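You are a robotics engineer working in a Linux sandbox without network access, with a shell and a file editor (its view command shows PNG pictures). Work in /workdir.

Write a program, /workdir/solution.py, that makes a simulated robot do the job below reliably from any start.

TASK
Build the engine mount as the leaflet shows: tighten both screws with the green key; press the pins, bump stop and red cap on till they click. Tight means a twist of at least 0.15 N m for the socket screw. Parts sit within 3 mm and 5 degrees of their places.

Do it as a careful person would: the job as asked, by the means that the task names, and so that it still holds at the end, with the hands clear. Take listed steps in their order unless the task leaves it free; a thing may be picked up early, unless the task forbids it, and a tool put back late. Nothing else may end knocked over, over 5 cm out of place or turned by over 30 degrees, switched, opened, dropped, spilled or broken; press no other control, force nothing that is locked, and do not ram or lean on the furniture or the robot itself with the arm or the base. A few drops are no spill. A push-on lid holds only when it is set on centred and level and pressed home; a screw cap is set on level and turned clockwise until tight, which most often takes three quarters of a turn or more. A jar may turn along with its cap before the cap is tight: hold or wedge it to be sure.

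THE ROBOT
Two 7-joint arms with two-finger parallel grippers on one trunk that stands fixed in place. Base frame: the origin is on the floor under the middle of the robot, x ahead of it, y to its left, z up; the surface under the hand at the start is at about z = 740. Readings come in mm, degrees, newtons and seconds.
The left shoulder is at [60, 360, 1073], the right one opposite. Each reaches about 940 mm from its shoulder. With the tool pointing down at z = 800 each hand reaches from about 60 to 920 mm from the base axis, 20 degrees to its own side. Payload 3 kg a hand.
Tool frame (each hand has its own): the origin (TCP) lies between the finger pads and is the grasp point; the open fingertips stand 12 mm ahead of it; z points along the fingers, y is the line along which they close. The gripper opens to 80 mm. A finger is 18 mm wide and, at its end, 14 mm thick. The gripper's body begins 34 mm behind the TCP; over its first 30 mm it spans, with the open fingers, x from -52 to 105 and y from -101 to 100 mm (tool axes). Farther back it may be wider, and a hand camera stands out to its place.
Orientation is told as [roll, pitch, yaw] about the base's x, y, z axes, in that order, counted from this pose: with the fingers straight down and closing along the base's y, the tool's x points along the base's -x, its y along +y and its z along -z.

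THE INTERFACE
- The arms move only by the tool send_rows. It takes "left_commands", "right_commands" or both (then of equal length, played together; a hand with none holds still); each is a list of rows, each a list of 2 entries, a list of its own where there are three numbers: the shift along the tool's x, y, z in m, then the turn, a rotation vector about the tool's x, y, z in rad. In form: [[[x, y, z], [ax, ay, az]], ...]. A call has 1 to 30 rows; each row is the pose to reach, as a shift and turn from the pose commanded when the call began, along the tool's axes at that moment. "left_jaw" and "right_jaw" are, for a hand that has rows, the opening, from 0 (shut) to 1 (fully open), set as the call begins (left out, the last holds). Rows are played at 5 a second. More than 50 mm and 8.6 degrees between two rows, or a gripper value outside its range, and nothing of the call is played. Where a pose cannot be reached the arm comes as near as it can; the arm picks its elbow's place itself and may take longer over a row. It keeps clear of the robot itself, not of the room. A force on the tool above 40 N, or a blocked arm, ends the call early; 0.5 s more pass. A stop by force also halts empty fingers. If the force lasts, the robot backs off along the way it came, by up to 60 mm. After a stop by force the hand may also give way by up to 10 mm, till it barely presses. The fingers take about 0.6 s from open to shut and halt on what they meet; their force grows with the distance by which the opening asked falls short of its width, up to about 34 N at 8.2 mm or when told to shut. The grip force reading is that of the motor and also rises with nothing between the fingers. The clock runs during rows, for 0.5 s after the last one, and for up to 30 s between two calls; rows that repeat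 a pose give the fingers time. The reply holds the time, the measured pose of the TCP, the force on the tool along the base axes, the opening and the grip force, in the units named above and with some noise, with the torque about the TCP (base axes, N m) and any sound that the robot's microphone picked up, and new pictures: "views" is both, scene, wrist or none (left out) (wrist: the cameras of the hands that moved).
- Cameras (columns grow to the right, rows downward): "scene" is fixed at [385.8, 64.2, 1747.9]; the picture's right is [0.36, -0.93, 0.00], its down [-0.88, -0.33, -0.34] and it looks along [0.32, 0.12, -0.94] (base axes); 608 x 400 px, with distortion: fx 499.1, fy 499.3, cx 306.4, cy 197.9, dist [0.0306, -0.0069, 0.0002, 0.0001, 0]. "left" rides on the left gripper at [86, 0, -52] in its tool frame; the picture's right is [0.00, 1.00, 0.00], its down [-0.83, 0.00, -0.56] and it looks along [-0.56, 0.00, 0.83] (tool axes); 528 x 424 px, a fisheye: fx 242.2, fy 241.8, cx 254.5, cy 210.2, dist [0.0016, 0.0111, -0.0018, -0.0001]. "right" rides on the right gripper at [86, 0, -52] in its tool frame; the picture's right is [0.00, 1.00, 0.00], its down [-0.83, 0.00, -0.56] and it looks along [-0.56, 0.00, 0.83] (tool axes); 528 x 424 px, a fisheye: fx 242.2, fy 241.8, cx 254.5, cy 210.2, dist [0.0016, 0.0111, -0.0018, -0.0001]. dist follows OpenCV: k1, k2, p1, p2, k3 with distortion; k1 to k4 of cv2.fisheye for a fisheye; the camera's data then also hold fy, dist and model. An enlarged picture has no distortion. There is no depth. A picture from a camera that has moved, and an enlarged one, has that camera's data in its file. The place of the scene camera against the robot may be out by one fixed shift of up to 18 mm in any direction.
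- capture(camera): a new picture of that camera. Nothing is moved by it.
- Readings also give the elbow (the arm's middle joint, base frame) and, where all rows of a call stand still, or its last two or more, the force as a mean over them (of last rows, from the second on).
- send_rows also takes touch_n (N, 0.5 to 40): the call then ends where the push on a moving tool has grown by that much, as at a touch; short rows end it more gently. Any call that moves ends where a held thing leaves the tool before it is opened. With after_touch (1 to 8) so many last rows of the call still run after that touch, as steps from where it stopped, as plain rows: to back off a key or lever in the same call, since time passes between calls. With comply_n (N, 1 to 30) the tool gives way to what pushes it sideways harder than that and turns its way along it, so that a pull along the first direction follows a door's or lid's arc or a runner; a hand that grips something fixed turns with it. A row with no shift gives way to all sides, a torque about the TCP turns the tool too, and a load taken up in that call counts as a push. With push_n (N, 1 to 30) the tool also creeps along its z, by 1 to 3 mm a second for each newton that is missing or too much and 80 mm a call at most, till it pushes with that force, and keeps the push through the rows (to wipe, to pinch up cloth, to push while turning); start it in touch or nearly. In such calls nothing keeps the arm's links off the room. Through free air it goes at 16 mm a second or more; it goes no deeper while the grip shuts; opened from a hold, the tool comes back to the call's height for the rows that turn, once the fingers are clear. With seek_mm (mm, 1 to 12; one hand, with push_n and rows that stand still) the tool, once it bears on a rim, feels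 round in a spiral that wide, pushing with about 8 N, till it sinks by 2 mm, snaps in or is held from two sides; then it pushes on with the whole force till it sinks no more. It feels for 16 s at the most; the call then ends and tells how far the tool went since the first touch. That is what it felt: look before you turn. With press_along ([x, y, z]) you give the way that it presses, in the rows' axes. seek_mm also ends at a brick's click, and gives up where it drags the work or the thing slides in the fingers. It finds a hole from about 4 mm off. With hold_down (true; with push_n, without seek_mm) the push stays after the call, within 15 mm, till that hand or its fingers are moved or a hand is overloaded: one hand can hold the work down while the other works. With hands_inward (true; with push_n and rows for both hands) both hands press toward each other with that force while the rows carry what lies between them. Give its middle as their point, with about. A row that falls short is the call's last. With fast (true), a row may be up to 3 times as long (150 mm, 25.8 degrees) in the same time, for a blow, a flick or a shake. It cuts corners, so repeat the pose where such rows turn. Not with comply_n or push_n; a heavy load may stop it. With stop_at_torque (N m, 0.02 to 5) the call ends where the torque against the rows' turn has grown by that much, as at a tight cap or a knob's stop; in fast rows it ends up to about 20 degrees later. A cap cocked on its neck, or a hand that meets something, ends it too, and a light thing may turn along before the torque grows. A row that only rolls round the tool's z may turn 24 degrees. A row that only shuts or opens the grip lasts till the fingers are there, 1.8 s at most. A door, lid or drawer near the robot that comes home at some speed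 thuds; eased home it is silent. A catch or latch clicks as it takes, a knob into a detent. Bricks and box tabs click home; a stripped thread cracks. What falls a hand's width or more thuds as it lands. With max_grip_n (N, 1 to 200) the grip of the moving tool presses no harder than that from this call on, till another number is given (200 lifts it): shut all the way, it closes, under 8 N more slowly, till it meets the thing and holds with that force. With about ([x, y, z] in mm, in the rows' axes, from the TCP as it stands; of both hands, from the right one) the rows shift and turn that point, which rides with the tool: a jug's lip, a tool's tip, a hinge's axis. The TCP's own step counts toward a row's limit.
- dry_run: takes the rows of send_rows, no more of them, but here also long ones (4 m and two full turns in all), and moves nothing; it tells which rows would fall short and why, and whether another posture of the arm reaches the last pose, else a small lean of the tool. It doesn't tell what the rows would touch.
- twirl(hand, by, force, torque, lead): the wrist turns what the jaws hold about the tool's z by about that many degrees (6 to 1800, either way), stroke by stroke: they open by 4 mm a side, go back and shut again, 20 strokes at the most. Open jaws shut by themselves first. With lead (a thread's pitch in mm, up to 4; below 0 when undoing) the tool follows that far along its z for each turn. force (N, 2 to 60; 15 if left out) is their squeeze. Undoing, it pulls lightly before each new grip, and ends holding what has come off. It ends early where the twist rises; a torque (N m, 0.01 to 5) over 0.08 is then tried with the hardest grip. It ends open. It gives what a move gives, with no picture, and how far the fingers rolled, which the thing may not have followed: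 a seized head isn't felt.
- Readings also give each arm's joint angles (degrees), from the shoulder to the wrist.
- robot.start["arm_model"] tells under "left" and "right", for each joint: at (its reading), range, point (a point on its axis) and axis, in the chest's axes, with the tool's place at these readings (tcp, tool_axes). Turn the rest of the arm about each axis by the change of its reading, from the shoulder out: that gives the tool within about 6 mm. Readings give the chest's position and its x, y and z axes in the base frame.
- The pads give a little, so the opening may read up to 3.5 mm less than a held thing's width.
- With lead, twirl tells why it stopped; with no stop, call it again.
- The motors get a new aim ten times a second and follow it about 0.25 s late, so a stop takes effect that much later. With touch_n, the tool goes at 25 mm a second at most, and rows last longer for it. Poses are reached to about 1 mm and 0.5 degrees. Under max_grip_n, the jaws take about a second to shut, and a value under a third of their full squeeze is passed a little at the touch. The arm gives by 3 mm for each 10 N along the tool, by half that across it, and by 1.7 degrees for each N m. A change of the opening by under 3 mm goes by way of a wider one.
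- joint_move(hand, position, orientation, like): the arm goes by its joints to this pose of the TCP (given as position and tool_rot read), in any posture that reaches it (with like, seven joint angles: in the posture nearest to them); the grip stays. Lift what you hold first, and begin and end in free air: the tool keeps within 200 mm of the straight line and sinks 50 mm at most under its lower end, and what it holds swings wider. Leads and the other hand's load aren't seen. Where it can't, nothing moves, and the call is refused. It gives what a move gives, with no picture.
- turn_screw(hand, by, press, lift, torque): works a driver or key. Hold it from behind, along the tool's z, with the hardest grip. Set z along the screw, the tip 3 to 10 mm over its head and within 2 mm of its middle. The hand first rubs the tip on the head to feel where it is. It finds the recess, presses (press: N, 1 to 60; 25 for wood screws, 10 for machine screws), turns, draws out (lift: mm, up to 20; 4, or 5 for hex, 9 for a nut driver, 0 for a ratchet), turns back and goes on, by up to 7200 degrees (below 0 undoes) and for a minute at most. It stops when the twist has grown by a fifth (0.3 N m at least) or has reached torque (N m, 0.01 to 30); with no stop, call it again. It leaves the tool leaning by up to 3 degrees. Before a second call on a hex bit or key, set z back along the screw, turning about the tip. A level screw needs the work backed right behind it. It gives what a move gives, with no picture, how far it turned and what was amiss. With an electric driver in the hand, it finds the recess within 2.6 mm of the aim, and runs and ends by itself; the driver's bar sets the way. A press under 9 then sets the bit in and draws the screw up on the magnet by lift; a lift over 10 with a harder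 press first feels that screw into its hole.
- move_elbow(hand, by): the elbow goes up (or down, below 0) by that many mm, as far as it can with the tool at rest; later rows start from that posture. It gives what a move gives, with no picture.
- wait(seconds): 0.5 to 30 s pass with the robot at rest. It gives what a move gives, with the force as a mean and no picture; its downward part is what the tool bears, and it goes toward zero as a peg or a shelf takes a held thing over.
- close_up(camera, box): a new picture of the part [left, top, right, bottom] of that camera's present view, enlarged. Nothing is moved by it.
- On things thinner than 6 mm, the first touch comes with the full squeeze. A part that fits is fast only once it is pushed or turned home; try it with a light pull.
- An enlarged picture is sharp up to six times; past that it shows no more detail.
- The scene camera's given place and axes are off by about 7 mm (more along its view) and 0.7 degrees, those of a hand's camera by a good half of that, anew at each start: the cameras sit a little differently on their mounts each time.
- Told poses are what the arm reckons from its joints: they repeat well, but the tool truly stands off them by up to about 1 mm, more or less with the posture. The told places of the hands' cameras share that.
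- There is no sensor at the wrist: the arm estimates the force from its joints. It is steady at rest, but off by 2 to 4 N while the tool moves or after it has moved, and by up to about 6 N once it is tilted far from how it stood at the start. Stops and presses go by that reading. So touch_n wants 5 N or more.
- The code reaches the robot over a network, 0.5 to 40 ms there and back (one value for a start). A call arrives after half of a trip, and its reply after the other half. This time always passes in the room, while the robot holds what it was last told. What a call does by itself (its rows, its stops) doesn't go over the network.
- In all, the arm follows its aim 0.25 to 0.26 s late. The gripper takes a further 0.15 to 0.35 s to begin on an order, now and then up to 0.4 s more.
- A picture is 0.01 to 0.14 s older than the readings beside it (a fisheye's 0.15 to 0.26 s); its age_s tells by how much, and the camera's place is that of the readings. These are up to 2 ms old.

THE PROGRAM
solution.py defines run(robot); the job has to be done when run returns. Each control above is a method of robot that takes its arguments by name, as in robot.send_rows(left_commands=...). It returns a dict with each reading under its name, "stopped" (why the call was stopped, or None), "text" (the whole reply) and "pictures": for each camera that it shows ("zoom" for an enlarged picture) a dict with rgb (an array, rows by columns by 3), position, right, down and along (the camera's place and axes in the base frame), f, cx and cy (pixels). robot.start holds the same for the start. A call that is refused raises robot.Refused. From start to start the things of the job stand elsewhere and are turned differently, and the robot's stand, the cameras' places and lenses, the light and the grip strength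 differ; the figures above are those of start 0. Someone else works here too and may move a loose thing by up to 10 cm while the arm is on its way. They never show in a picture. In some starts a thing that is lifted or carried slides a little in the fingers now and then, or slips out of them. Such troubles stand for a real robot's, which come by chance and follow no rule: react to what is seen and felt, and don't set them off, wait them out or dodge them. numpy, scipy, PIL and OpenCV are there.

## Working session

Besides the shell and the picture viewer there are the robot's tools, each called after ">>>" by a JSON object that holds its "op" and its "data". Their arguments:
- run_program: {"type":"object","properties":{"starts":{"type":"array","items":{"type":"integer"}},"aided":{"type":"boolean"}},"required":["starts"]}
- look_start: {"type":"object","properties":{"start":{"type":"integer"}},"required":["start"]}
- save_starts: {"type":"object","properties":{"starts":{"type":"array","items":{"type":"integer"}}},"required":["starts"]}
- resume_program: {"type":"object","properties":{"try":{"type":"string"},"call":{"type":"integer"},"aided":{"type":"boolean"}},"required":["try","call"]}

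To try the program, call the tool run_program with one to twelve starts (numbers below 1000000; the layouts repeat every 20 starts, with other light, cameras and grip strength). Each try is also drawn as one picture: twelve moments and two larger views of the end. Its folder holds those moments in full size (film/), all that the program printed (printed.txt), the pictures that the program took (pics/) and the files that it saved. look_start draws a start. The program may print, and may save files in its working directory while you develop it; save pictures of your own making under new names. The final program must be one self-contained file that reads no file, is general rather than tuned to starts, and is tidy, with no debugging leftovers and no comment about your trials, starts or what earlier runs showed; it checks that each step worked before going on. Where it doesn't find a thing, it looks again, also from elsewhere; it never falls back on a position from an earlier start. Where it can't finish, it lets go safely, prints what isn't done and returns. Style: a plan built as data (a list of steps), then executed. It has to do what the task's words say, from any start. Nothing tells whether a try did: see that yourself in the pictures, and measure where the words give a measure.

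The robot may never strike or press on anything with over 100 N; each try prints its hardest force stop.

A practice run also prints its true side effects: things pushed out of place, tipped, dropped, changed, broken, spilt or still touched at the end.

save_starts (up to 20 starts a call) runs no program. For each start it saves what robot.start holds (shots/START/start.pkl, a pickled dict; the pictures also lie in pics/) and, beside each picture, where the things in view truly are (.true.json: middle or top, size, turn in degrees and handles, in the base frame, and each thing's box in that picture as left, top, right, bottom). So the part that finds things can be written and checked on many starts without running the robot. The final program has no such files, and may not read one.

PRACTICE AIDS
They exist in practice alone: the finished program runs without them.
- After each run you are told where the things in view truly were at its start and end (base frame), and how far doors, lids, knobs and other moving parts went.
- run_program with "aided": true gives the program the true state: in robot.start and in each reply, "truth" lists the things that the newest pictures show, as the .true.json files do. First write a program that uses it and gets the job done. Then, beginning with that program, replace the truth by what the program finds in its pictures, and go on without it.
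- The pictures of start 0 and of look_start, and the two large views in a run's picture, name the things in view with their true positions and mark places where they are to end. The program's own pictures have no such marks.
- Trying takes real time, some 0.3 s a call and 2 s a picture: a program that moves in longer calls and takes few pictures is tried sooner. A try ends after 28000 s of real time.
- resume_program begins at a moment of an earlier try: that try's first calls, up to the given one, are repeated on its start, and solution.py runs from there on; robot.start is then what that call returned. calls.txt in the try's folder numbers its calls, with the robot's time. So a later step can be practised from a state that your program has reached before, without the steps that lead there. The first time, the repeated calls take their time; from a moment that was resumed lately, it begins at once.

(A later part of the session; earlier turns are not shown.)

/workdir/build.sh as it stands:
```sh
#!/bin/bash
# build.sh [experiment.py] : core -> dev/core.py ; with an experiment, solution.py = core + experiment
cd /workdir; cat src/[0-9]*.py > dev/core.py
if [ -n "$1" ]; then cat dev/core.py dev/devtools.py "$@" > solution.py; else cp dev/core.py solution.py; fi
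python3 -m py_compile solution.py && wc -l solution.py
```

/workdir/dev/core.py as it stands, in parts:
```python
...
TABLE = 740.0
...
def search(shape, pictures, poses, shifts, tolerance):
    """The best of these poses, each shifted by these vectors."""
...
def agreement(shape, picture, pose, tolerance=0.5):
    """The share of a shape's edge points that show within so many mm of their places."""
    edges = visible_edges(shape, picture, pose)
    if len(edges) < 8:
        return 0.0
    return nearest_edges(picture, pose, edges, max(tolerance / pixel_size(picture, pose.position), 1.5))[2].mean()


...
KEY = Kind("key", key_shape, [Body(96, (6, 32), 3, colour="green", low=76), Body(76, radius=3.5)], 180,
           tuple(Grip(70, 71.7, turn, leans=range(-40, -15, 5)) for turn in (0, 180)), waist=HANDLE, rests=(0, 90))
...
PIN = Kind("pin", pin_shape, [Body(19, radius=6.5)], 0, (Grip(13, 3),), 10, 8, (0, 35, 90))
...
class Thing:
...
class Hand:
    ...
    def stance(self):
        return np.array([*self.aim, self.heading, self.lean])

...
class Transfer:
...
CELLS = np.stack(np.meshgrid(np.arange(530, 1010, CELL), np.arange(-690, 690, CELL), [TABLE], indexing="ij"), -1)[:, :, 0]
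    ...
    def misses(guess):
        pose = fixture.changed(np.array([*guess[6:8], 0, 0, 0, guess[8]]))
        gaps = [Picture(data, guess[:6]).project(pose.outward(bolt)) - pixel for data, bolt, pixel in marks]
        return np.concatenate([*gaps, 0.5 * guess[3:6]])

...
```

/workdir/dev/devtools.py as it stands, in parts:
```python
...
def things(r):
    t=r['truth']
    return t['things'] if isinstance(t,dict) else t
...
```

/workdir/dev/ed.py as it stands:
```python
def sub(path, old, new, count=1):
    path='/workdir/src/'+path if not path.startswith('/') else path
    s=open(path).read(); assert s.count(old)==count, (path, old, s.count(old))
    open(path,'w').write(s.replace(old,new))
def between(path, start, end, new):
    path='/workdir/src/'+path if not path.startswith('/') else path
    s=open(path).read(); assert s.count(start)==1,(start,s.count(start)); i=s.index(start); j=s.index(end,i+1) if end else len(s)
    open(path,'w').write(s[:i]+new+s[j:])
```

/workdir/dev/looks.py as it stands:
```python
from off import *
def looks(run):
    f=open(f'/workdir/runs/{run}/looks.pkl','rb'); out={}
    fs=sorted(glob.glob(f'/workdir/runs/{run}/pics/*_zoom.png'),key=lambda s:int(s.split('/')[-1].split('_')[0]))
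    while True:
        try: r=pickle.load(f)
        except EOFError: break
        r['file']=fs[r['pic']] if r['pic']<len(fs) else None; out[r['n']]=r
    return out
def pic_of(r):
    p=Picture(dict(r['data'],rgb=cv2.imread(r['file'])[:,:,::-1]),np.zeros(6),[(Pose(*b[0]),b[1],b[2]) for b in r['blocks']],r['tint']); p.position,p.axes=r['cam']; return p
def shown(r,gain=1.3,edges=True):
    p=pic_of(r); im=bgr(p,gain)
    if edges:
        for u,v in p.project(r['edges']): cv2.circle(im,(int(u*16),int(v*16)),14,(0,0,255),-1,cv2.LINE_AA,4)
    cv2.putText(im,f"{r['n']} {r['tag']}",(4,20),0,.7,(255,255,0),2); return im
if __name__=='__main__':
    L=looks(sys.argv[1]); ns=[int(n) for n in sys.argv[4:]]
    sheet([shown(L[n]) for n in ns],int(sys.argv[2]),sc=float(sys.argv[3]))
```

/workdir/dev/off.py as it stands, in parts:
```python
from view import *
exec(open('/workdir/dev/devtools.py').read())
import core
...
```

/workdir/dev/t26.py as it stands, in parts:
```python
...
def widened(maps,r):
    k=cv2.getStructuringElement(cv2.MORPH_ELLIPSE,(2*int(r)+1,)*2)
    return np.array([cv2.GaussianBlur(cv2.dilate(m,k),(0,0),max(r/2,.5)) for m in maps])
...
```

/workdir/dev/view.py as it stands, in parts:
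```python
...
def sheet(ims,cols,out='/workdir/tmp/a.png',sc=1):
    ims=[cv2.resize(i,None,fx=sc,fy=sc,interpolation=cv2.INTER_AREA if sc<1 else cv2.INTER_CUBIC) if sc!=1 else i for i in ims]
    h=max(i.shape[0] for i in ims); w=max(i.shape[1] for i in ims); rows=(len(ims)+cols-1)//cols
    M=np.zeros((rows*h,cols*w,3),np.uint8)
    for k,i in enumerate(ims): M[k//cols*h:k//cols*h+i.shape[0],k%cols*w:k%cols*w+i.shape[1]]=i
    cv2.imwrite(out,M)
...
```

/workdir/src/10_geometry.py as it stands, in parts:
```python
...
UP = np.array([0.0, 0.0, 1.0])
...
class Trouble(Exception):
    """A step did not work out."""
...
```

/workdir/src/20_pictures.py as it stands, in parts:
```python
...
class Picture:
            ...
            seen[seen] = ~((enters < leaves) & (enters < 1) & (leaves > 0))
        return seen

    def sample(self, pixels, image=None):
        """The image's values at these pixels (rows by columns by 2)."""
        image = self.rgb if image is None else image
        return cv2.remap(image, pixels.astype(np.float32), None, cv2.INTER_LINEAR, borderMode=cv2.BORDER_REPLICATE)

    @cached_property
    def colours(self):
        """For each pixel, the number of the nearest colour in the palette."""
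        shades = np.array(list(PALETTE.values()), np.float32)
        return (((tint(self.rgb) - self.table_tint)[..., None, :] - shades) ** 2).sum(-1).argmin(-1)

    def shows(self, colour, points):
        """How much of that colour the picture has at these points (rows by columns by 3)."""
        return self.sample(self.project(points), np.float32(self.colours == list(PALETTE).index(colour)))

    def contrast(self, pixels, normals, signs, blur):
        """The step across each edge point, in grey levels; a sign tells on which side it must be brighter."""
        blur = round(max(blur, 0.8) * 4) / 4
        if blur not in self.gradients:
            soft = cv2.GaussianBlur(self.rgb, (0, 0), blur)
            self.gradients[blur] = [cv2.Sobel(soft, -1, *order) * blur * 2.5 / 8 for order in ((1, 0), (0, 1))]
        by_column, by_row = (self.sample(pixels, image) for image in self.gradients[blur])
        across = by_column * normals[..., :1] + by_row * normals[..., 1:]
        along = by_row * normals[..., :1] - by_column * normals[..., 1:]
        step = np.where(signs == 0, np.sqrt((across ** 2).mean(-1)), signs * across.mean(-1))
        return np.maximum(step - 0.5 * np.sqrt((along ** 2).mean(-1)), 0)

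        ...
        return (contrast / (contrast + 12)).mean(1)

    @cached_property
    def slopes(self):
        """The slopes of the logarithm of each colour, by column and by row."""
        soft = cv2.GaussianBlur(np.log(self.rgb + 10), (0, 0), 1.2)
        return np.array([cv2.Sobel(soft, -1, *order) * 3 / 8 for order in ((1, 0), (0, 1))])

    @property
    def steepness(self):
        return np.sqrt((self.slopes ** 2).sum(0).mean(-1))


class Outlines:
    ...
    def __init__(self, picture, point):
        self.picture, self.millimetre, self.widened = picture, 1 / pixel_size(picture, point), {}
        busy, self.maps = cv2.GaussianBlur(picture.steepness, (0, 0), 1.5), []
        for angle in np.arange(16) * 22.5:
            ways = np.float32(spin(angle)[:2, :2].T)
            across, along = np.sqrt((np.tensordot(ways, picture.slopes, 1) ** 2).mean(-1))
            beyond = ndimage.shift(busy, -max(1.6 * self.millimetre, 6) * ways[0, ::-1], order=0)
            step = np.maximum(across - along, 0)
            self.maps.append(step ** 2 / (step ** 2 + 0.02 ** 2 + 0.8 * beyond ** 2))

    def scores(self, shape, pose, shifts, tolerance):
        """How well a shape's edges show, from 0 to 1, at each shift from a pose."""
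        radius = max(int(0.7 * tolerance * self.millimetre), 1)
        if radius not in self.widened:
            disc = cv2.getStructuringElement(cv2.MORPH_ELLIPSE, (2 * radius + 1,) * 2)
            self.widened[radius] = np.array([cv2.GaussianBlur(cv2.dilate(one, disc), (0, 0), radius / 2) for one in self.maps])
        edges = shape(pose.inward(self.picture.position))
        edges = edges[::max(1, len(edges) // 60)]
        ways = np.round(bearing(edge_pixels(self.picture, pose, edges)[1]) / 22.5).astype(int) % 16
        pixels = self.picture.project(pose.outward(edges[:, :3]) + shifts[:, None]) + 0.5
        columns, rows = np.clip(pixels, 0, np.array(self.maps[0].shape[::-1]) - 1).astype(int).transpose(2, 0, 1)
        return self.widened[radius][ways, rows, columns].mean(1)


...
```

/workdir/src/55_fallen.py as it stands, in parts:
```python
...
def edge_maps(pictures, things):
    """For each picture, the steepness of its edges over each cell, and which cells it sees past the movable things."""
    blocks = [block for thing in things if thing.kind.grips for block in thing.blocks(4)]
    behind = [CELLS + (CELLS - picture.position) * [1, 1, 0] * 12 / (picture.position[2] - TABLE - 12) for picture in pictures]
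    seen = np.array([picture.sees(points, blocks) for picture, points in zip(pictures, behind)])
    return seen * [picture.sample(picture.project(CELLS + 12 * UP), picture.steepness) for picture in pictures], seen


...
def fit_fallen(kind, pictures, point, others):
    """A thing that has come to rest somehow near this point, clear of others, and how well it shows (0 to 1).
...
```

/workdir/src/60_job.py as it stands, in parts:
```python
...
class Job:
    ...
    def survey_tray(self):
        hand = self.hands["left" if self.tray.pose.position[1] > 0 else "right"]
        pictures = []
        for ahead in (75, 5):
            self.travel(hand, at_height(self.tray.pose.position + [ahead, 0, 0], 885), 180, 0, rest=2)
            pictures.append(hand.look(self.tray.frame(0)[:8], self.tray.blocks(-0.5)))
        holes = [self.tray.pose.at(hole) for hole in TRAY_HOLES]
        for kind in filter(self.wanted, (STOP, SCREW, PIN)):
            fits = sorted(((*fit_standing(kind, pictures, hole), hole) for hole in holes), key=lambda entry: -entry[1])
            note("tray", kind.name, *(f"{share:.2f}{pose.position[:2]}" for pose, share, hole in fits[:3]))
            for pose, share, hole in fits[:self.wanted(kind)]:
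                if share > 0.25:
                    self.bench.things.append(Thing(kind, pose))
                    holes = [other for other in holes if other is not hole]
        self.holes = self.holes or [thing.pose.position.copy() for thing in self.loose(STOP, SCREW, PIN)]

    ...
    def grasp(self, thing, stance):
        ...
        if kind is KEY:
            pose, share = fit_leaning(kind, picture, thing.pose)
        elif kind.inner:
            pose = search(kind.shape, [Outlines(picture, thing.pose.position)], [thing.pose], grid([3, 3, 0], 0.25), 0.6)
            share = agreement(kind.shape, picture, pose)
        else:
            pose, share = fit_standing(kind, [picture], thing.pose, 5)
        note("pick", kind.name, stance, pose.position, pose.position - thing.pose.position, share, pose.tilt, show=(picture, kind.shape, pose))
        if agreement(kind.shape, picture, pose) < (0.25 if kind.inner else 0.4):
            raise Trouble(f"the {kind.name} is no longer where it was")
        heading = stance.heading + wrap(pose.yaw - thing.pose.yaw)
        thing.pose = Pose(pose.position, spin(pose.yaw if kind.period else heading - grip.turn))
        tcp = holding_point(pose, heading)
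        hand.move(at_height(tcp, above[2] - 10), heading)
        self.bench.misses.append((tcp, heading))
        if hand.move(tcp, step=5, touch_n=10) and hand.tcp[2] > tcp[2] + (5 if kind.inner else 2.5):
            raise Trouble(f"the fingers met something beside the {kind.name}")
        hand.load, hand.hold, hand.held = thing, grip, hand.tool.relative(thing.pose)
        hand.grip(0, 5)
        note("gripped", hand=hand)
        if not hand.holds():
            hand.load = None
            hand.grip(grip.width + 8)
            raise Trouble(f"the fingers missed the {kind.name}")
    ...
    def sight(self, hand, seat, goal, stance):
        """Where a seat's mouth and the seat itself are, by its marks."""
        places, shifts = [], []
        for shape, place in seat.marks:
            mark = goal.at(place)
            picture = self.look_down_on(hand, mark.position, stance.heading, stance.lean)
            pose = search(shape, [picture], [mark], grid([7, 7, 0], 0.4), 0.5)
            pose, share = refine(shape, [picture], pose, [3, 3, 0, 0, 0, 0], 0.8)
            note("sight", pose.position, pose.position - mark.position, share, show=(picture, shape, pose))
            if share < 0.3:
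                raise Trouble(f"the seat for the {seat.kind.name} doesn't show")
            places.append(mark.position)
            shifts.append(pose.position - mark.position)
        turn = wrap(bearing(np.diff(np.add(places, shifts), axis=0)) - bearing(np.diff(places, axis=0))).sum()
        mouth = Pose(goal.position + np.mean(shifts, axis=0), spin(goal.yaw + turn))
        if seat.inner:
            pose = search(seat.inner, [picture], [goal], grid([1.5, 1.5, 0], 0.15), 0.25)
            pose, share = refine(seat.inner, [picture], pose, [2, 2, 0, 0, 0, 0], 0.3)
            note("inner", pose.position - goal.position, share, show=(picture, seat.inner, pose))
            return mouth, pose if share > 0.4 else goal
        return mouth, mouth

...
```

```bash
cd /workdir; cat dev/t35.py | head -40; cat src/45_plan.py; grep -n "def search" -A14 src/20_pictures.py
```

```text
from t33 import *
for a in sys.argv[1:]:
    s,n=map(int,a.split('/')); _,_,kn,pose,sc,c,tilt=F[s,n]; kind=KINDS[kn]; j=prep(s,kind,c); th=Thing(kind,Pose(*pose))
    f=as_it_lies(th); R=[]
    for g in (*f.kind.grips,*rough_grips(f)):
        for lean in g.leans:
            h=f.pose.yaw+g.turn; tcp=g.tcp(f.pose,h,lean); L=hand_points(g.width+8); pts=L@tool_axes(h,lean).T+tcp
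            e=max(ease(sd,tcp,h+k*360,lean) for sd in SHOULDER for k in(-1,0,1))
            room=j.bench.clearance(pts); i=room.argmin()
            who=min(j.bench.things,key=lambda t:t.clearance(pts[i][None])[0])
            if e>.2: R.append((round(room.min(),1),g.turn,round(g.width),lean,L[i].round(),who.kind.name,round(who.clearance(pts[i][None])[0],1),round(pts[i][2],1)))
    R.sort(key=lambda r:-r[0]); print(a,f.pose.position)
    for r in R[:4]: print('  ',*r)


# ---------------------------------------------------------------- choosing how to hold things

HEADINGS = np.arange(-90.0, 480.0, 10.0)


def hand_points(opening):
    """Points on the hand's underside, in the tool's frame."""
    half = opening / 2
    finger = [(x, half + y, z) for x in (-8.8, -4.4, 0, 4.4, 8.8) for z, back in ((12, 14), (3, 14.5), (-6, 15))
              for y in np.linspace(0, back, 4)]
    finger += [(x, half + y, z) for x in (-10, -5, 0, 5, 10) for y, z in ((18, -11), (22, -17), (26, -22))]
    palm = [(x, y, z) for x, z in ((0, -34), (9, -34), (19, -34), (25, -42), (31, -50), (32, -65), (32, -85))
            for y in np.arange(2, 104, 5)]
    box = [(x, y, z) for x, z in ((-28, -41), (-36, -41), (-44, -41), (-53, -41), (-53, -55), (-53, -70), (-53, -85))
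           for y in (2, 8, 14, 21)]
    camera = [(x, y, z) for x, z in ((42, -62), (54, -60), (66, -57), (76, -52), (87, -46), (97, -56), (106, -68))
              for y in (3, 9, 16)]
    wrist = [(55 * np.cos(angle), 55 * np.sin(angle), z) for angle in np.linspace(0.1, 3.0, 12) for z in (-100, -130)]
    one_side = np.array(finger + palm + [(-x, y, z) for x, y, z in palm if x] + box + camera + wrist)
    return np.vstack([one_side, one_side * [1, -1, 1]])


def travel_height(kind, grip, lean):
    """The TCP's height at which a held thing passes over all others."""
    return TABLE + 110 + max(grip.point(lean)[2] + kind.peg, 30)


@dataclass
class Bench:
    """What stands on the table: known things, the heights of anything else, and where the bare table shows.

    wall is the y of the wall at its right end; misses are the TCPs and headings at which a grasp has failed.
    """
    wall: float
    things: list = field(default_factory=list)
    misses: list = field(default_factory=list)
    clutter: np.ndarray = None
    bare: np.ndarray = None

    def clearance(self, points, without=()):
        """How far these points keep from everything; a gap above something counts threefold."""
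        room = 3 * (points[..., 2] - TABLE - self.clutter[cell_of(points)])
        for thing in self.things:
            if thing not in without:
                near = ((np.linalg.norm(points[..., :2] - thing.pose.position[:2], axis=-1) < thing.kind.radius + 15)
                        & (points[..., 2] < thing.pose.position[2] + thing.kind.height + 5))
                room[near] = np.minimum(room[near], thing.clearance(points[near]))
        return room

    def map_clutter(self, pictures):
        self.clutter, self.bare = clutter_map(pictures, self.things)

    def hiding(self, point, without=()):
        """The boxes of the things near a point, which may hide it."""
        return [block for thing in self.things for block in thing.blocks(-0.5)
                if thing not in without and np.linalg.norm((thing.pose.position - point)[:2]) < thing.kind.radius + 110]

    def free_spots(self, thing, near):
        """Places on the bare table with room for a thing, well apart; those nearest to a point come first."""
        room = CELL * ndimage.distance_transform_edt(self.bare)[::8, ::8]
        cells = CELLS[::8, ::8]
        for other in self.things:
            if other is not thing:
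                room = np.minimum(room, other.clearance(cells) - 12)
        cells = cells[(room > thing.kind.size + 15) & (cells[..., 0] > 590) & (cells[..., 0] < 860)]
        while len(cells):
            spot = cells[np.linalg.norm((cells - near)[:, :2], axis=1).argmin()]
            cells = cells[np.linalg.norm(cells - spot, axis=1) > 45]
            for turn in range(0, max(thing.kind.period, 1), 60):
                yield Pose(spot, spin(thing.pose.yaw + turn))


@dataclass
class Stance:
    """A way to hold a thing at a place, and its worth: from 0 (barely possible) to 1 (with room to spare)."""
    side: str
    lean: float
    grip: Grip
    heading: float
    worth: float


def rate(bench, side, thing, tcps, headings, lean, opening, without=(), sweep=0, reserve=1.0):
    """The worth of each heading for a hand that holds a thing from these TCPs and then turns clockwise by sweep.

    reserve scales the least comfort and room that will do.
    """
    rise = np.linspace(0, TABLE + 110 + thing.kind.peg - thing.pose.position[2], 3).clip(0)[:, None, None] * UP
    turns = np.linspace(0, sweep, 1 + sweep // 15)
    comfort = np.min([ease(side, tcps + rise, headings - turn, lean, bench.wall) for turn in turns], axis=(0, 1))
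    within = (comfort > 0.2 * reserve) & (tcps[:, 1] * np.sign(SHOULDER[side][1]) > -200)
    room = np.zeros(len(headings))
    if within.any():
        points = np.concatenate([hand_points(opening - 6 * (turn < sweep))
                                 @ tool_axes(headings[within] - turn, lean).transpose(0, 2, 1)
                                 for turn in turns], axis=1) + tcps[within, None]
        room[within] = bench.clearance(points, without).min(1)
    merits = np.minimum([(comfort - 0.2 * reserve) / 1.6, (room - 1.5 * reserve) / 4.5], 1)
    worth = 0.65 * merits.min(0) + 0.26 * merits.mean(0) + 0.02 * comfort + 0.002 * np.minimum(room, 15)
    for tcp, heading in bench.misses:
        worth[(np.linalg.norm(tcps - tcp, axis=1) < 15) & (np.abs(wrap(headings - heading, 180)) < 25)] *= 0.4
    return np.where(merits.min(0) > 0, worth, 0)


def stances(bench, thing, play, without=(), period=360, sweep=0):
    """For each hand, lean and grip, the best heading to hold a thing where it is, with so much play a finger."""
    best = {}
    for side, grip, lean in ((side, grip, lean) for side in SHOULDER for grip in thing.kind.grips for lean in grip.leans):
        headings = thing.pose.yaw + grip.turn + period * np.arange(-4, 5) if thing.kind.period else HEADINGS
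        worths = rate(bench, side, thing, grip.tcp(thing.pose, headings, lean), headings, lean, grip.width + 2 * play,
                      without, sweep)
        if worths.max() > 0:
            best[side, lean, grip] = Stance(side, lean, grip, headings[worths.argmax()], worths.max())
    return best


def ways_to_take(bench, thing, without=()):
    return stances(bench, thing, 4, [thing, *without])


def ways_to_set(bench, side, goal, held, width, heading, sweep=0, reserve=1.0):
    """The headings, round about this one, that set a thing so held upright as the goal stands, and their worths."""
    lean, headings = upright_lean(held), heading + np.arange(-360, 361, 10)
    if goal.kind.period:
        turn = goal.pose.yaw - bearing(tool_axes(heading, lean) @ held.axes[:, 0])
        period = 360 if goal.kind is KEY else goal.kind.period
        headings = heading + wrap(turn, period) + period * np.arange(-2, 3)
    tcps = goal.pose.position - tool_axes(headings, lean) @ held.position
    return headings, rate(bench, side, goal, tcps, headings, lean, width + 5, (), sweep, reserve)


@dataclass
class Transfer:
    """A thing's way to a goal with one hand and grip; the fingers let it go so far short of the goal."""
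    worth: float = -1
    thing: Thing = None
    goal: Pose = None
    pick: Stance = None
    place: Stance = None
    short: float = 0


def best_transfer(thing, goal, picks, places):
    pairs = [(picks[key], places[key]) for key in picks if key in places]
    transfers = [Transfer(min(pick.worth, place.worth) + 0.2 * (pick.worth + place.worth) - 0.006 * abs(pick.lean - 20)
                          - pick.grip.drawback, thing, goal, pick, place) for pick, place in pairs]
    return max(transfers, key=lambda transfer: transfer.worth, default=Transfer())


def best_stopover(bench, thing, picks, spots, onward=None):
    """The best transfer of a thing to one of these spots; onward are the stances to which it has to go from there."""
    best = Transfer()
    for spot in itertools.islice(spots, 30 if picks else 0):
        there = ways_to_take(bench, Thing(thing.kind, spot), [thing])
        transfer = best_transfer(thing, spot, picks, there)
        enough = min(0.8, max(pick.worth for pick in picks.values()) - 0.1)
        if onward is not None:
            transfer.worth = min(transfer.worth, best_transfer(thing, spot, there, onward).worth)
            enough = min(enough, max(place.worth for place in onward.values()) - 0.1)
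        best = max(best, transfer, key=lambda transfer: transfer.worth)
        if best.worth > enough:
            break
    return best


def stroke_range(side, tcp, lean):
    """The headings between which a hand turns freely at this place, at most 135 degrees apart."""
    headings = np.arange(-90.0, 480.0, 3.0)
    comfort = np.minimum(ease(side, tcp, headings, lean), ease(side, tcp + 18 * UP, headings, lean))
    for count in range(46, 23, -1):
        least = np.lib.stride_tricks.sliding_window_view(comfort, count).min(1)
        if least.max() > 0.8:
            break
    return headings[least.argmax()], headings[least.argmax() + count - 1], least.max()
219:def search(shape, pictures, poses, shifts, tolerance):
220-    """The best of these poses, each shifted by these vectors."""
221-    scores = np.array([sum(picture.scores(shape, pose, shifts, tolerance) for picture in pictures) for pose in poses])
222-    if not scores.any():
223-        return poses[len(poses) // 2]
224-    number, shift = np.unravel_index(scores.argmax(), scores.shape)
225-    return Pose(poses[number].position + shifts[shift], poses[number].axes)
226-
227-
228-def grid(ranges, step, axes=np.eye(3)):
229-    """Shifts within these ranges along these axes."""
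230-    ticks = [np.arange(-int(reach / step), int(reach / step) + 1) * step for reach in ranges]
231-    return np.stack(np.meshgrid(*ticks), -1).reshape(-1, 3) @ axes.T
232-
233-
```

```bash
cd /workdir; cat > tmp/e.py <<'E'
import sys; sys.path.insert(0,'/workdir/dev')
from ed import *
f='20_pictures.py'
sub(f,"self.gradients[blur] = [cv2.Sobel(soft, -1, *order) * blur * 2.5 / 8 for order in ((1, 0), (0, 1))]","self.gradients = {blur: [cv2.Sobel(soft, -1, *order) * blur * 2.5 / 8 for order in ((1, 0), (0, 1))]}")
sub(f,'''    @cached_property
    def slopes(self):''','''    @property
    def slopes(self):''')
sub(f,"busy, self.maps = cv2.GaussianBlur(picture.steepness, (0, 0), 1.5), []","slopes, busy, self.maps = picture.slopes, cv2.GaussianBlur(picture.steepness, (0, 0), 1.5), []")
sub(f,"np.tensordot(ways, picture.slopes, 1)","np.tensordot(ways, slopes, 1)")
sub(f,"self.maps.append(step ** 2 / (step ** 2 + 0.02 ** 2 + 0.8 * beyond ** 2))","self.maps.append(np.uint8(255 * step ** 2 / (step ** 2 + 0.02 ** 2 + 0.8 * beyond ** 2) + 0.5))")
sub(f,"return self.widened[radius][ways, rows, columns].mean(1)","return self.widened[radius][ways, rows, columns].mean(1) / 255")
sub(f,"shades) ** 2).sum(-1).argmin(-1)","shades) ** 2).sum(-1).argmin(-1).astype(np.uint8)")
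f='55_fallen.py'
sub(f,"behind = [CELLS + (CELLS - picture.position) * [1, 1, 0] * 12 / (picture.position[2] - TABLE - 12) for picture in pictures]","behind = (CELLS + (CELLS - picture.position) * [1, 1, 0] * 12 / (picture.position[2] - TABLE - 12) for picture in pictures)")
sub('../dev/t43.py',"th,sh=fit_fallen(KEY,Q,np.array([909.5,87,750]),job.bench.things[:3]); print(th.pose.position,sh);","th,sh=fit_fallen(KEY,Q,np.array([909.5,87,750]),job.bench.things[:3]);")
E
python3 tmp/e.py; ./build.sh; cd dev; python3 t43.py; grep -n "close_up\|\.look(" -c ../src/*.py
```

```text
2240 solution.py
import peak 104 now 99 cpu 0.6
state peak 110 now 111 cpu 0.6
pics peak 137 now 138 cpu 0.7
cast arm peak 194 now 194 cpu 4.3
plate peak 218 now 213 cpu 5.1
ring peak 220 now 214 cpu 5.3
bush peak 222 now 210 cpu 8.3
cap peak 222 now 209 cpu 8.5
clutter peak 223 now 201 cpu 11.8
edges peak 231 now 216 cpu 14.0
[918.15  99.86 753.51] 0.3242643705789135
fallen peak 273 now 274 cpu 21.2
fallen key peak 286 now 286 cpu 32.6
../src/10_geometry.py:0
../src/20_pictures.py:0
../src/30_shapes.py:0
../src/40_hand.py:2
../src/45_plan.py:0
../src/50_survey.py:0
../src/55_fallen.py:0
../src/60_job.py:9
```

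```bash
cd /workdir; grep -a -E "pick pin|choose pin|\] tray pin" runs/039_start73/log.txt | cut -c1-170 | head -12; cd dev; python3 - <<'E'
from looks import *
L=looks('039_start73'); ns=[n for n,r in L.items() if r['tag']=='pick'][-7:][:3]; print(ns)
sheet([shown(L[n],edges=e) for e in (True,False) for n in ns],3,sc=.8)
E
grep -n "def pin_shape" -A8 ../src/30_shapes.py; grep -n "^PIN\b" -A3 ../src/30_shapes.py; grep -n "def nearest_edges" -A16 ../src/20_pictures.py
```

```text
[72] tray pin 0.59[ 761.7  -335.34] 0.45[ 713.81 -379.15] 0.06[ 761.09 -378.71]
[142] tray pin 0.55[ 761.83 -335.5 ] 0.43[ 713.89 -379.38] 0.01[ 758.51 -377.14]
[224] tray pin 0.54[ 761.46 -335.26] 0.46[ 713.61 -379.03] 0.01[ 763.46 -377.77]
[292] tray pin 0.55[ 761.62 -335.27] 0.31[ 713.76 -379.09] 0.01[ 758.11 -382.59]
[360] tray pin 0.61[ 761.72 -335.32] 0.38[ 713.86 -379.19] 0.02[ 762.42 -377.18]
[415] tray pin 0.59[ 761.76 -335.25] 0.37[ 713.91 -379.15] 0.02[ 762.42 -377.85]
[513] tray pin 0.61[ 761.86 -335.2 ] 0.36[ 713.96 -379.09] 0.01[ 764.15 -377.65]
[590] tray pin 0.54[ 761.58 -335.27] 0.39[ 713.76 -379.04] 0.01[ 758.33 -380.86]
[753] choose pin 1.38 1.38 <r c210 t20 w13 tip3 turn0 0.98> <r c320 t20 w13 tip3 turn0 0.99>
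[761] pick pin <r c210 t20 w13 tip3 turn0 0.98> [ 761.6 -335.4  756. ] [ 0.02 -0.12 -0.  ] 0.53 0.00 #92
[778] choose pin 1.26 <r c160 t0 w13 tip3 turn0 0.99> <r c220 t0 w13 tip3 turn0 0.98>
[786] pick pin <r c160 t0 w13 tip3 turn0 0.99> [ 713.08 -379.13  756.  ] [-0.68 -0.1  -0.  ] 0.32 0.00 #96
[92, 96, 101]
102:def pin_shape(eye):
103-    edges = pegged([(6.5, 0), (6.5, 12.7), (3, 19)], 10, eye, 0, 0.7)
104-    return np.vstack([edges, circle((0, 0, 19), 3.0)]) if faces(eye) else edges
105-
106-
107-def stop_shape(eye):
108-    return pegged([(13, 0), (13, 10.5), (9, 18.7), (5, 20.8)], 10, eye, 0, 1.0)
109-
110-
233:PIN = Kind("pin", pin_shape, [Body(19, radius=6.5)], 0, (Grip(13, 3),), 10, 8, (0, 35, 90))
234-STOP = Kind("bump stop", stop_shape, [Body(15, radius=13, colour="orange"), Body(21, radius=9)], 0, (Grip(26, 2),),
235-            10, 7, (0, 45, 90, 116, 150, 180))
236-CAP = Kind("cap", cap_shape, [Body(15, radius=7.5, colour="red"), Body(21, radius=7.5)], 0,
234:def nearest_edges(picture, pose, edges, reach):
235-    """Where each edge point shows in the picture, its normal there, and how clear it is (0 to 1)."""
236-    pixels, normals = edge_pixels(picture, pose, edges)
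237-    offsets = np.arange(-np.ceil(reach) - 1, np.ceil(reach) + 1.1, 0.5)
238-    contrast = picture.contrast(pixels[:, None] + normals[:, None] * offsets[:, None], normals[:, None],
239-                                edges[:, 6:], 1.0)
240-    before, here, after = contrast[:, :-2], contrast[:, 1:-1], contrast[:, 2:]
241-    worth = np.where((here > before) & (here >= after), here / (here + 25), 0) / (1 + (offsets[1:-1] / reach) ** 2)
242-    row, peak = np.arange(len(edges)), worth.argmax(1)
243-    before, here, after = before[row, peak], here[row, peak], after[row, peak]
244-    offset = offsets[1:-1][peak] + 0.25 * (after - before) / np.maximum(2 * here - before - after, 1e-3)
245-    clarity = np.where(worth[row, peak] > 0, here ** 2 / (here ** 2 + 8 ** 2), 0)
246-    return pixels + normals * offset[:, None], normals, clarity
247-
248-
249-def agreement(shape, picture, pose, tolerance=0.5):
250-    """The share of a shape's edge points that show within so many mm of their places."""
```

View /workdir/tmp/a.png

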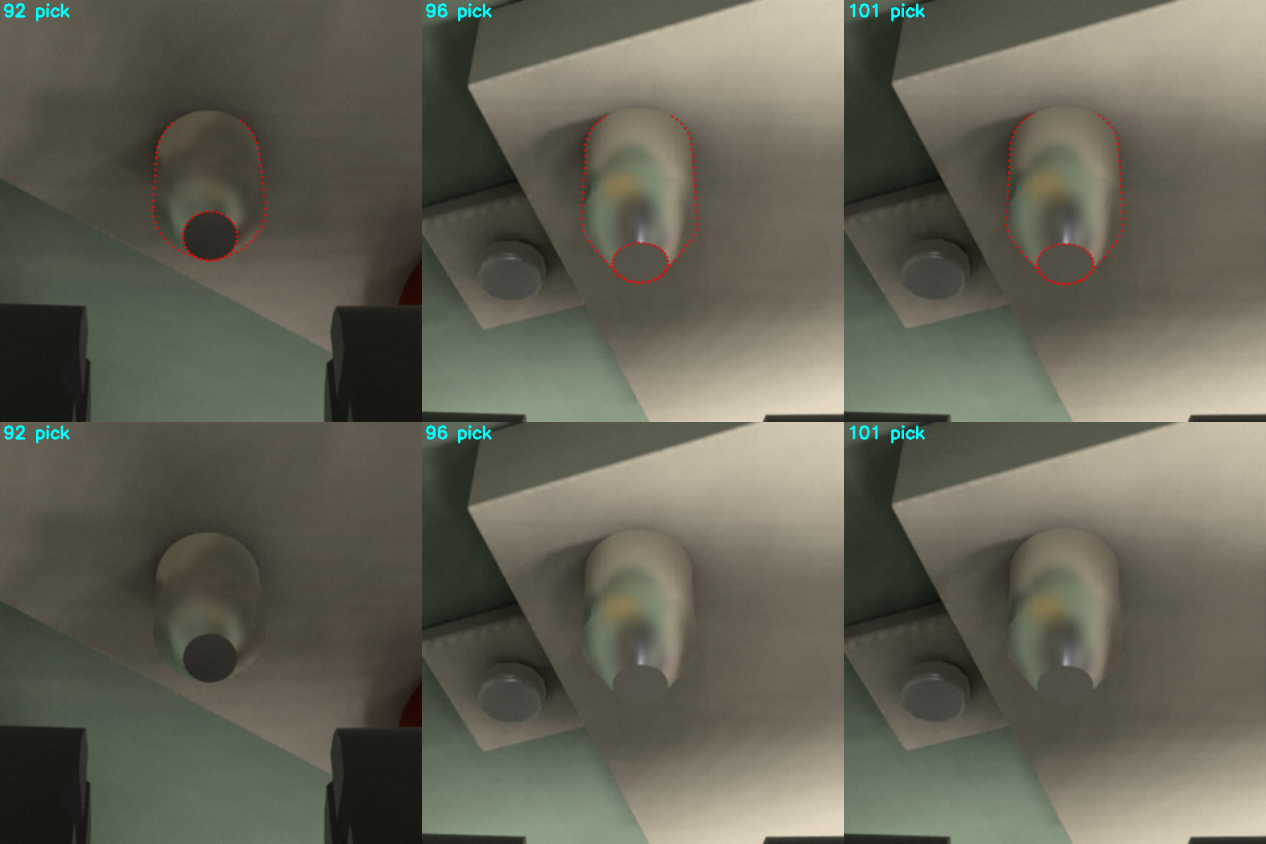

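```bash
cd /workdir; python3 - <<'E'
import glob,re,collections,numpy as np
D=collections.defaultdict(list)
for f in sorted(glob.glob('runs/03[0-9]_*/log.txt')):
    T=open(f,errors='ignore').read().splitlines(); step=''; tag=f.split('/')[1].replace('_start','/')
    for i,l in enumerate(T):
        m=re.match(r'\[\d+\] == STEP \d+ (?:fit the |press on the )?(\D+)',l)
        if m: step=m[1].strip().replace('lower ','').replace('upper ','')
        nxt=T[i+1] if i+1<len(T) else ''
        n=re.search(r'#(\d+)',l); n=n and n[1]
        m=re.match(r'\[\d+\] pick (\D+) <.*\] (\d\.\d\d) ',l)
        if m: D['pick '+m[1]+(' FAIL' if 'no longer' in nxt else '')].append((float(m[2]),tag,n))
        m=re.match(r'\[\d+\] (sight|inner|placed|reference|socket) .*\] (\d\.\d\d)',l)
        if m: D[m[1]+' '+step].append((float(m[2]),tag,n))
        m=re.match(r'\[\d+\] tray (\D+) (\d\.\d\d)\[.*?\] (\d\.\d\d)\[.*?\] (\d\.\d\d)',l)
        if m and step.startswith('find'):
            s=[float(x) for x in m.groups()[1:]]; k=0 if 'stop' in m[1] else 1
            D['tray '+m[1]].append((s[k],tag,s[k+1]))
for k,v in sorted(D.items()):
    v.sort(); print(f'{k:24s}',len(v),'med',v[len(v)//2][0],' '.join(f'{a}({b}#{c})' for a,b,c in (v[:4] if 'FAIL' not in k else v[::-1][:8])))
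E
```

```text
inner screw              68 med 0.6 0.23(033/32#48) 0.23(039/72#80) 0.24(031/37#52) 0.26(031/22#45)
pick bump stop           40 med 0.87 0.79(039/79#127) 0.79(039/79#131) 0.79(039/79#135) 0.8(039/79#123)
pick bush                119 med 0.75 0.56(031/39#18) 0.56(037/39#18) 0.57(034/69#12) 0.57(039/78#13)
pick bush FAIL           3 med 0.01 0.01(039/76#13) 0.01(037/33#13) 0.0(037/37#21)
pick cap                 43 med 0.67 0.51(033/44#131) 0.51(033/59#134) 0.55(031/22#110) 0.55(031/25#156)
pick cap FAIL            8 med 0.21 0.23(033/30#119) 0.22(033/30#125) 0.22(033/30#122) 0.21(033/30#116) 0.05(032/41#11) 0.04(031/25#153) 0.03(037/31#145) 0.01(032/46#12)
pick cast arm            50 med 0.68 0.54(032/48#22) 0.55(031/28#24) 0.56(031/25#24) 0.56(039/79#29)
pick cast arm FAIL       2 med 0.06 0.06(031/38#24) 0.05(037/60#24)
pick key                 63 med 0.88 0.31(039/74#86) 0.52(039/72#98) 0.53(039/79#77) 0.59(037/39#128)
pick key FAIL            4 med 0.25 0.25(039/74#92) 0.25(039/74#77) 0.23(039/74#89) 0.14(039/74#82)
pick pin                 82 med 0.53 0.3(035/2#89) 0.37(031/25#137) 0.39(033/44#118) 0.39(033/59#122)
pick pin FAIL            8 med 0.31 0.32(039/73#96) 0.31(039/73#121) 0.31(039/73#111) 0.31(039/73#106) 0.31(039/73#101) 0.29(039/73#116) 0.22(035/2#72) 0.21(035/2#55)
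pick plate               61 med 0.41 0.27(037/31#48) 0.29(032/50#18) 0.29(033/31#40) 0.3(033/44#55)
pick ring                187 med 0.78 0.36(039/70#8) 0.47(033/54#33) 0.49(033/36#29) 0.5(037/37#3)
pick ring FAIL           6 med 0.01 0.02(039/77#3) 0.01(037/44#8) 0.01(033/32#8) 0.01(031/34#29) 0.01(031/27#8) 0.01(031/26#29)
pick screw               83 med 0.68 0.47(037/37#61) 0.48(033/30#58) 0.48(037/33#64) 0.49(032/41#2)
pick screw FAIL          1 med 0.22 0.22(032/50#7)
placed bush              73 med 0.79 0.38(031/23#24) 0.49(031/27#19) 0.51(031/29#16) 0.53(031/37#20)
placed cap t             24 med 0.9 0.64(031/26#151) 0.74(031/22#113) 0.77(033/59#137) 0.78(039/79#161)
placed cast arm t        35 med 0.79 0.47(031/21#27) 0.51(031/22#27) 0.51(031/29#27) 0.52(031/27#36)
placed plate t           34 med 0.68 0.4(031/39#43) 0.45(031/25#43) 0.48(031/37#50) 0.5(031/22#43)
placed ring              156 med 0.85 0.53(031/29#32) 0.64(031/34#43) 0.66(039/70#6) 0.69(037/30#6)
reference                110 med 0.7 0.31(035/2#32) 0.39(034/63#29) 0.44(034/67#29) 0.45(035/2#90)
reference bump stop t    24 med 0.83 0.72(037/28#119) 0.73(039/79#124) 0.76(039/79#136) 0.77(039/79#132)
reference bush           71 med 0.88 0.35(039/71#18) 0.49(039/72#18) 0.65(039/73#24) 0.76(039/73#37)
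reference cap t          21 med 0.7 0.47(033/32#142) 0.6(033/44#132) 0.61(037/37#125) 0.63(037/60#139)
reference cast arm t     26 med 0.77 0.6(039/73#48) 0.63(037/33#34) 0.67(033/36#25) 0.69(033/35#25)
reference key            3 med 0.69 0.62(039/79#78) 0.69(039/79#74) 0.77(039/79#82)
reference make room for the cast arm t 2 med 0.6 0.6(033/44#34) 0.6(037/44#29)
reference pin            44 med 0.68 0.41(033/31#120) 0.41(033/54#162) 0.45(037/31#133) 0.46(033/30#101)
reference plate t        30 med 0.54 0.4(039/70#44) 0.43(037/33#53) 0.43(039/73#76) 0.44(037/31#49)
reference ring           124 med 0.67 0.36(033/30#4) 0.36(039/70#4) 0.38(037/30#4) 0.5(039/73#4)
reference screw          48 med 0.54 0.43(037/28#50) 0.43(037/28#55) 0.44(033/32#55) 0.44(033/35#52)
reference tighten screw  2 med 0.77 0.48(037/39#129) 0.77(037/39#135)
sight bump stop t        27 med 0.89 0.42(039/79#113) 0.48(039/79#118) 0.51(039/79#139) 0.73(033/32#136)
sight bush               86 med 0.99 0.87(033/44#28) 0.9(033/44#24) 0.91(037/44#23) 0.99(031/21#12)
sight cap t              32 med 0.62 0.44(039/79#157) 0.55(039/79#143) 0.56(037/31#150) 0.57(033/44#130)
sight cast arm t         80 med 0.99 0.91(031/21#22) 0.91(031/21#23) 0.94(031/22#23) 0.97(031/27#31)
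sight pin                61 med 0.9 0.36(039/73#115) 0.37(039/73#100) 0.38(039/73#120) 0.39(039/73#105)
sight plate t            80 med 0.99 0.89(031/21#39) 0.92(031/21#38) 0.99(031/22#38) 0.99(031/22#39)
sight ring               170 med 0.99 0.89(033/44#48) 0.94(031/21#33) 0.95(031/22#33) 0.95(039/82#12)
sight screw              68 med 0.89 0.77(031/25#44) 0.77(033/40#51) 0.78(033/36#44) 0.79(031/26#52)
socket tighten screw     175 med 0.67 0.18(037/39#107) 0.19(031/37#174) 0.21(031/37#189) 0.24(031/37#132)
tray bump stop           58 med 0.92 0.71(030/6#0.11) 0.71(039/70#0.11) 0.72(037/44#0.1) 0.73(037/33#0.09)
tray pin                 58 med 0.44 0.29(033/32#0.06) 0.3(038/70#0.03) 0.31(039/70#0.02) 0.35(033/31#0.01)
tray screw               58 med 0.61 0.41(033/32#0.21) 0.42(037/44#0.12) 0.42(038/74#0.2) 0.43(039/70#0.2)
```

```bash
cd /workdir; cat > tmp/e.py <<'E'
import sys; sys.path.insert(0,'/workdir/dev')
from ed import *
f='60_job.py'
sub(f,"""        if agreement(kind.shape, picture, pose) < (0.25 if kind.inner else 0.4):
            raise""","""        self.bench.misses.append((above - 40 * UP, stance.heading))
        if agreement(kind.shape, picture, pose) < 0.25:
            raise""")
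sub(f,"""        self.bench.misses.append((tcp, heading))
""","")
sub(f,"""                if share > 0.25:
                    self.bench.things.append(Thing(kind, pose))""","""                if share > (0.15 if kind is PIN else 0.28):
                    self.bench.things.append(Thing(kind, pose))""")
sub(f,"""            if share < 0.3:
                raise Trouble(f"the seat""","""            if share < 0.2:
                raise Trouble(f"the seat""")
E
python3 tmp/e.py; ./build.sh; cat dev/t40.py; cat src/10_geometry.py | sed -n 1,200p | grep -v "^$" | sed -n 14,200p
```

```text
2240 solution.py
from looks import *
job=state('037_start44',5); L=looks('037_start44')
job.bench.things=[t for t in job.bench.things if not (t.kind is RING and t.pose.position[0]>850)]
thing=Thing(RING,Pose(*L[33]['pose'])); fallen=as_it_lies(thing); job.bench.things.append(fallen)
print(fallen.pose.position,fallen.pose.yaw,fallen.kind.period,[ (g.width,g.tip,g.turn) for g in fallen.kind.grips])
print([fmt(s) for s in ways_to_take(job.bench,fallen).values()])
t=time.time(); tr=job.turnover(thing,fallen); print(tr.worth,fmt(tr.pick),fmt(tr.place),tr.short,time.time()-t)
print([fmt(s) for s in sorted(ways_to_take(job.bench,fallen).values(),key=lambda s:-s.worth)[:8]])
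for side in SHOULDER:
  for lean in (0,10,20,30,40):
    H=np.arange(90,450,15.); tcp=fallen.kind.grips[-1].tcp(fallen.pose,H,lean) if 0 else Grip(40,6).tcp(fallen.pose,H,lean)
    e=ease(side,tcp,H,lean); r=job.bench.clearance(hand_points(48)@tool_axes(H,lean).transpose(0,2,1)+tcp[:,None],[fallen]).min(1)
    if e.max()>0: print(side,lean,' '.join(f'{h:.0f}:{a:.1f}/{b:.0f}' for h,a,b in zip(H,e,r) if a>0))
SHOULDER = {"left": np.array([60.0, 360.0, 1073.0]), "right": np.array([60.0, -360.0, 1073.0])}
class Trouble(Exception):
    """A step did not work out."""
# ---------------------------------------------------------------- geometry
def unit(v):
    return v / np.linalg.norm(v, axis=-1, keepdims=True)
def dot(a, b):
    return (a * b).sum(-1)
def wrap(angle, period=360.0):
    return (angle + period / 2) % period - period / 2
def bearing(v):
    return np.degrees(np.arctan2(v[..., 1], v[..., 0]))
def spin(degrees):
    """The rotation about the vertical."""
    return Rotation.from_euler("z", degrees, degrees=True).as_matrix()
def turned(rotvec):
    return Rotation.from_rotvec(rotvec, degrees=True).as_matrix()
def rotation_vector(matrix):
    return Rotation.from_matrix(matrix).as_rotvec(degrees=True)
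def at_height(point, z):
    return np.array([point[0], point[1], z], float)
@dataclass
class Pose:
    position: np.ndarray
    axes: np.ndarray = field(default_factory=lambda: np.eye(3))
    def outward(self, points):
        return self.position + np.asarray(points, float) @ self.axes.T
    def inward(self, points):
        return (np.asarray(points, float) - self.position) @ self.axes
    def carrying(self, inner):
        """A pose given in this frame, in the frame around it."""
        return Pose(self.outward(inner.position), self.axes @ inner.axes)
    def relative(self, outer):
        """A pose given in the frame around this one, in this frame."""
        return Pose(self.inward(outer.position), self.axes.T @ outer.axes)
    def inverse(self):
        return self.relative(Pose(np.zeros(3)))
    def changed(self, change):
        return self.carrying(Pose(change[:3], turned(change[3:])))
    def spun(self, degrees):
        return Pose(self.position, self.axes @ spin(degrees))
    def at(self, point):
        """The pose of a point of this frame."""
        return Pose(self.outward(point), self.axes)
    @property
    def yaw(self):
        return float(bearing(self.axes[:, 0]))
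    @property
    def tilt(self):
        return float(np.degrees(np.arccos(np.clip(self.axes[2, 2], -1, 1))))
def tool_axes(heading, lean):
    """Tool axes (columns) with level jaws: the camera lies toward the heading, and the fingers lean that way."""
    heading, lean = np.broadcast_arrays(np.radians(heading), np.radians(lean))
    way = np.stack([np.cos(heading), np.sin(heading), np.zeros_like(heading)], -1)
    cos, sin = np.cos(lean)[..., None], np.sin(lean)[..., None]
    x, z = way * cos + UP * sin, way * sin - UP * cos
    return np.stack([x, np.cross(z, x), z], -1)
def upright_lean(held):
    """The lean at which a thing with this pose in the tool's frame is upright."""
    return np.degrees(np.arctan2(held.axes[0, 2], -held.axes[2, 2]))
def posture(side, tcp, heading, lean):
    """The wrist's distance from the shoulder and the joint angles, with the elbow at its highest."""
    upper, fore, wrist_offset, tool_length = 326.6, 392.8, 88.0, 207.0
    tcp, heading = np.asarray(tcp, float), np.asarray(heading, float)
    if side == "left":
        tcp, heading = tcp * [1, -1, 1], 360 - heading
    axes = tool_axes(heading, lean)
    x, z = axes[..., 0], axes[..., 2]
    flange = tcp - SHOULDER["right"] - tool_length * z
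    forearm, out = unit(flange * [1, 1, 0]) + 0.3 * UP, 0.0
    for _ in range(12):
        out = unit(out + 2 * (forearm - dot(forearm, z)[..., None] * z))
        wrist = flange - wrist_offset * out
        span = np.linalg.norm(wrist, axis=-1)
        radial, rise = unit(wrist * [1, 1, 0]), np.arcsin(wrist[..., 2] / span)
        at_wrist = np.arccos(np.clip((span ** 2 + fore ** 2 - upper ** 2) / (2 * span * fore), -1, 1))
        slope = rise - at_wrist - np.radians(12.1)
        forearm = radial * np.cos(slope)[..., None] + UP * np.sin(slope)[..., None]
    at_shoulder = np.arccos(np.clip((span ** 2 + upper ** 2 - fore ** 2) / (2 * span * upper), -1, 1))
    elbow_axis, wrist_axis = np.cross(UP, radial), np.cross(out, z)
    q1 = bearing(radial)
    q2 = 75.4 - np.degrees(rise + at_shoulder)
    q4 = 90 - np.degrees(slope) - q2
    q5 = np.degrees(np.arctan2(dot(np.cross(elbow_axis, wrist_axis), forearm), dot(elbow_axis, wrist_axis)))
    q6 = np.degrees(np.arctan2(dot(forearm, out), dot(forearm, z)))
    q7 = np.degrees(np.arctan2(dot(np.cross(x, out), z), -dot(out, x)))
    q7 = q1 + 180 - heading + wrap(q7 - (q1 + 180 - heading))
    return span, np.stack([q1, q2, 0 * q1, q4, q5, q6, q7], -1)
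def ease(side, tcp, heading, lean, wall=-np.inf):
    """How well the arm takes a pose beside a wall on its right: below 0 not at all, from 2 on with room to spare."""
    span, q = posture(side, tcp, heading, lean)
    roll = q[..., 0] + 180 - (heading if side == "right" else 360 - heading)
    elbow_out = np.minimum(np.minimum((roll + 222) / 10, (lean - 10) / 10), 0.9)
    rightmost = np.asarray(tcp)[..., 1] - np.maximum(110, 260 * tool_axes(heading, lean)[..., 1, 2] + 85)
    limits = [(714 - span) / 8, (q[..., 1] + 8) / 5, (130 - np.abs(q[..., 4])) / 20, (q[..., 5] - 2) / 10,
              np.maximum((q[..., 6] + 205) / 10, elbow_out), (115 - q[..., 6]) / 10, (rightmost - wall - 10) / 15]
    return np.minimum(np.min(limits, axis=0), 3)
def route(side, start, goal, loaded, wall):
    """The easiest sweep about the shoulder between two (x, y, z, heading, lean); a load is not tipped needlessly."""
    def polar(stance):
        offset = stance[:3] - SHOULDER[side]
        return np.array([np.hypot(*offset[:2]), bearing(offset), stance[2], stance[3] - bearing(offset), stance[4]])
    first, last = polar(np.asarray(start, float)), polar(np.asarray(goal, float))
    corners = [np.linspace(first, last, 4)]
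    for reach in (first[0], last[0], *range(560, 830, 30)):
        for lean in (first[4], last[4]) + (() if loaded and abs(first[4] - last[4]) < 30 else (0, 10, -10)):
            corners.append(np.linspace(first, last, 4))
            corners[-1][1:3, 0], corners[-1][1:3, 3], corners[-1][1:3, 4] = reach, (first[3], last[3]), lean
    corners = np.array(corners)
    shares = np.linspace(0, 1, 13)[1:, None]
    paths = np.concatenate([corners[:, [i]] + shares * (corners[:, [i + 1]] - corners[:, [i]]) for i in range(3)], 1)
    reach, angle, z, heading, lean = np.moveaxis(paths, -1, 0)
    x, y = SHOULDER[side][:2, None, None] + reach * [np.cos(np.radians(angle)), np.sin(np.radians(angle))]
    y = np.clip(y, min(start[1], goal[1], wall + 160), max(start[1], goal[1], 480))
    eases = np.minimum(ease(side, np.stack([x, y, z], -1), heading + angle, lean, wall), 1.5)
    detour = np.abs(np.diff(corners, axis=1)).sum(1) @ [0.0005, 0, 0, 0, 0.002]
    best = int(np.argmax(eases.min(1) + 0.3 * eases.mean(1) - detour))
    return np.stack([x, y, z, heading + angle, lean], -1)[best]
```

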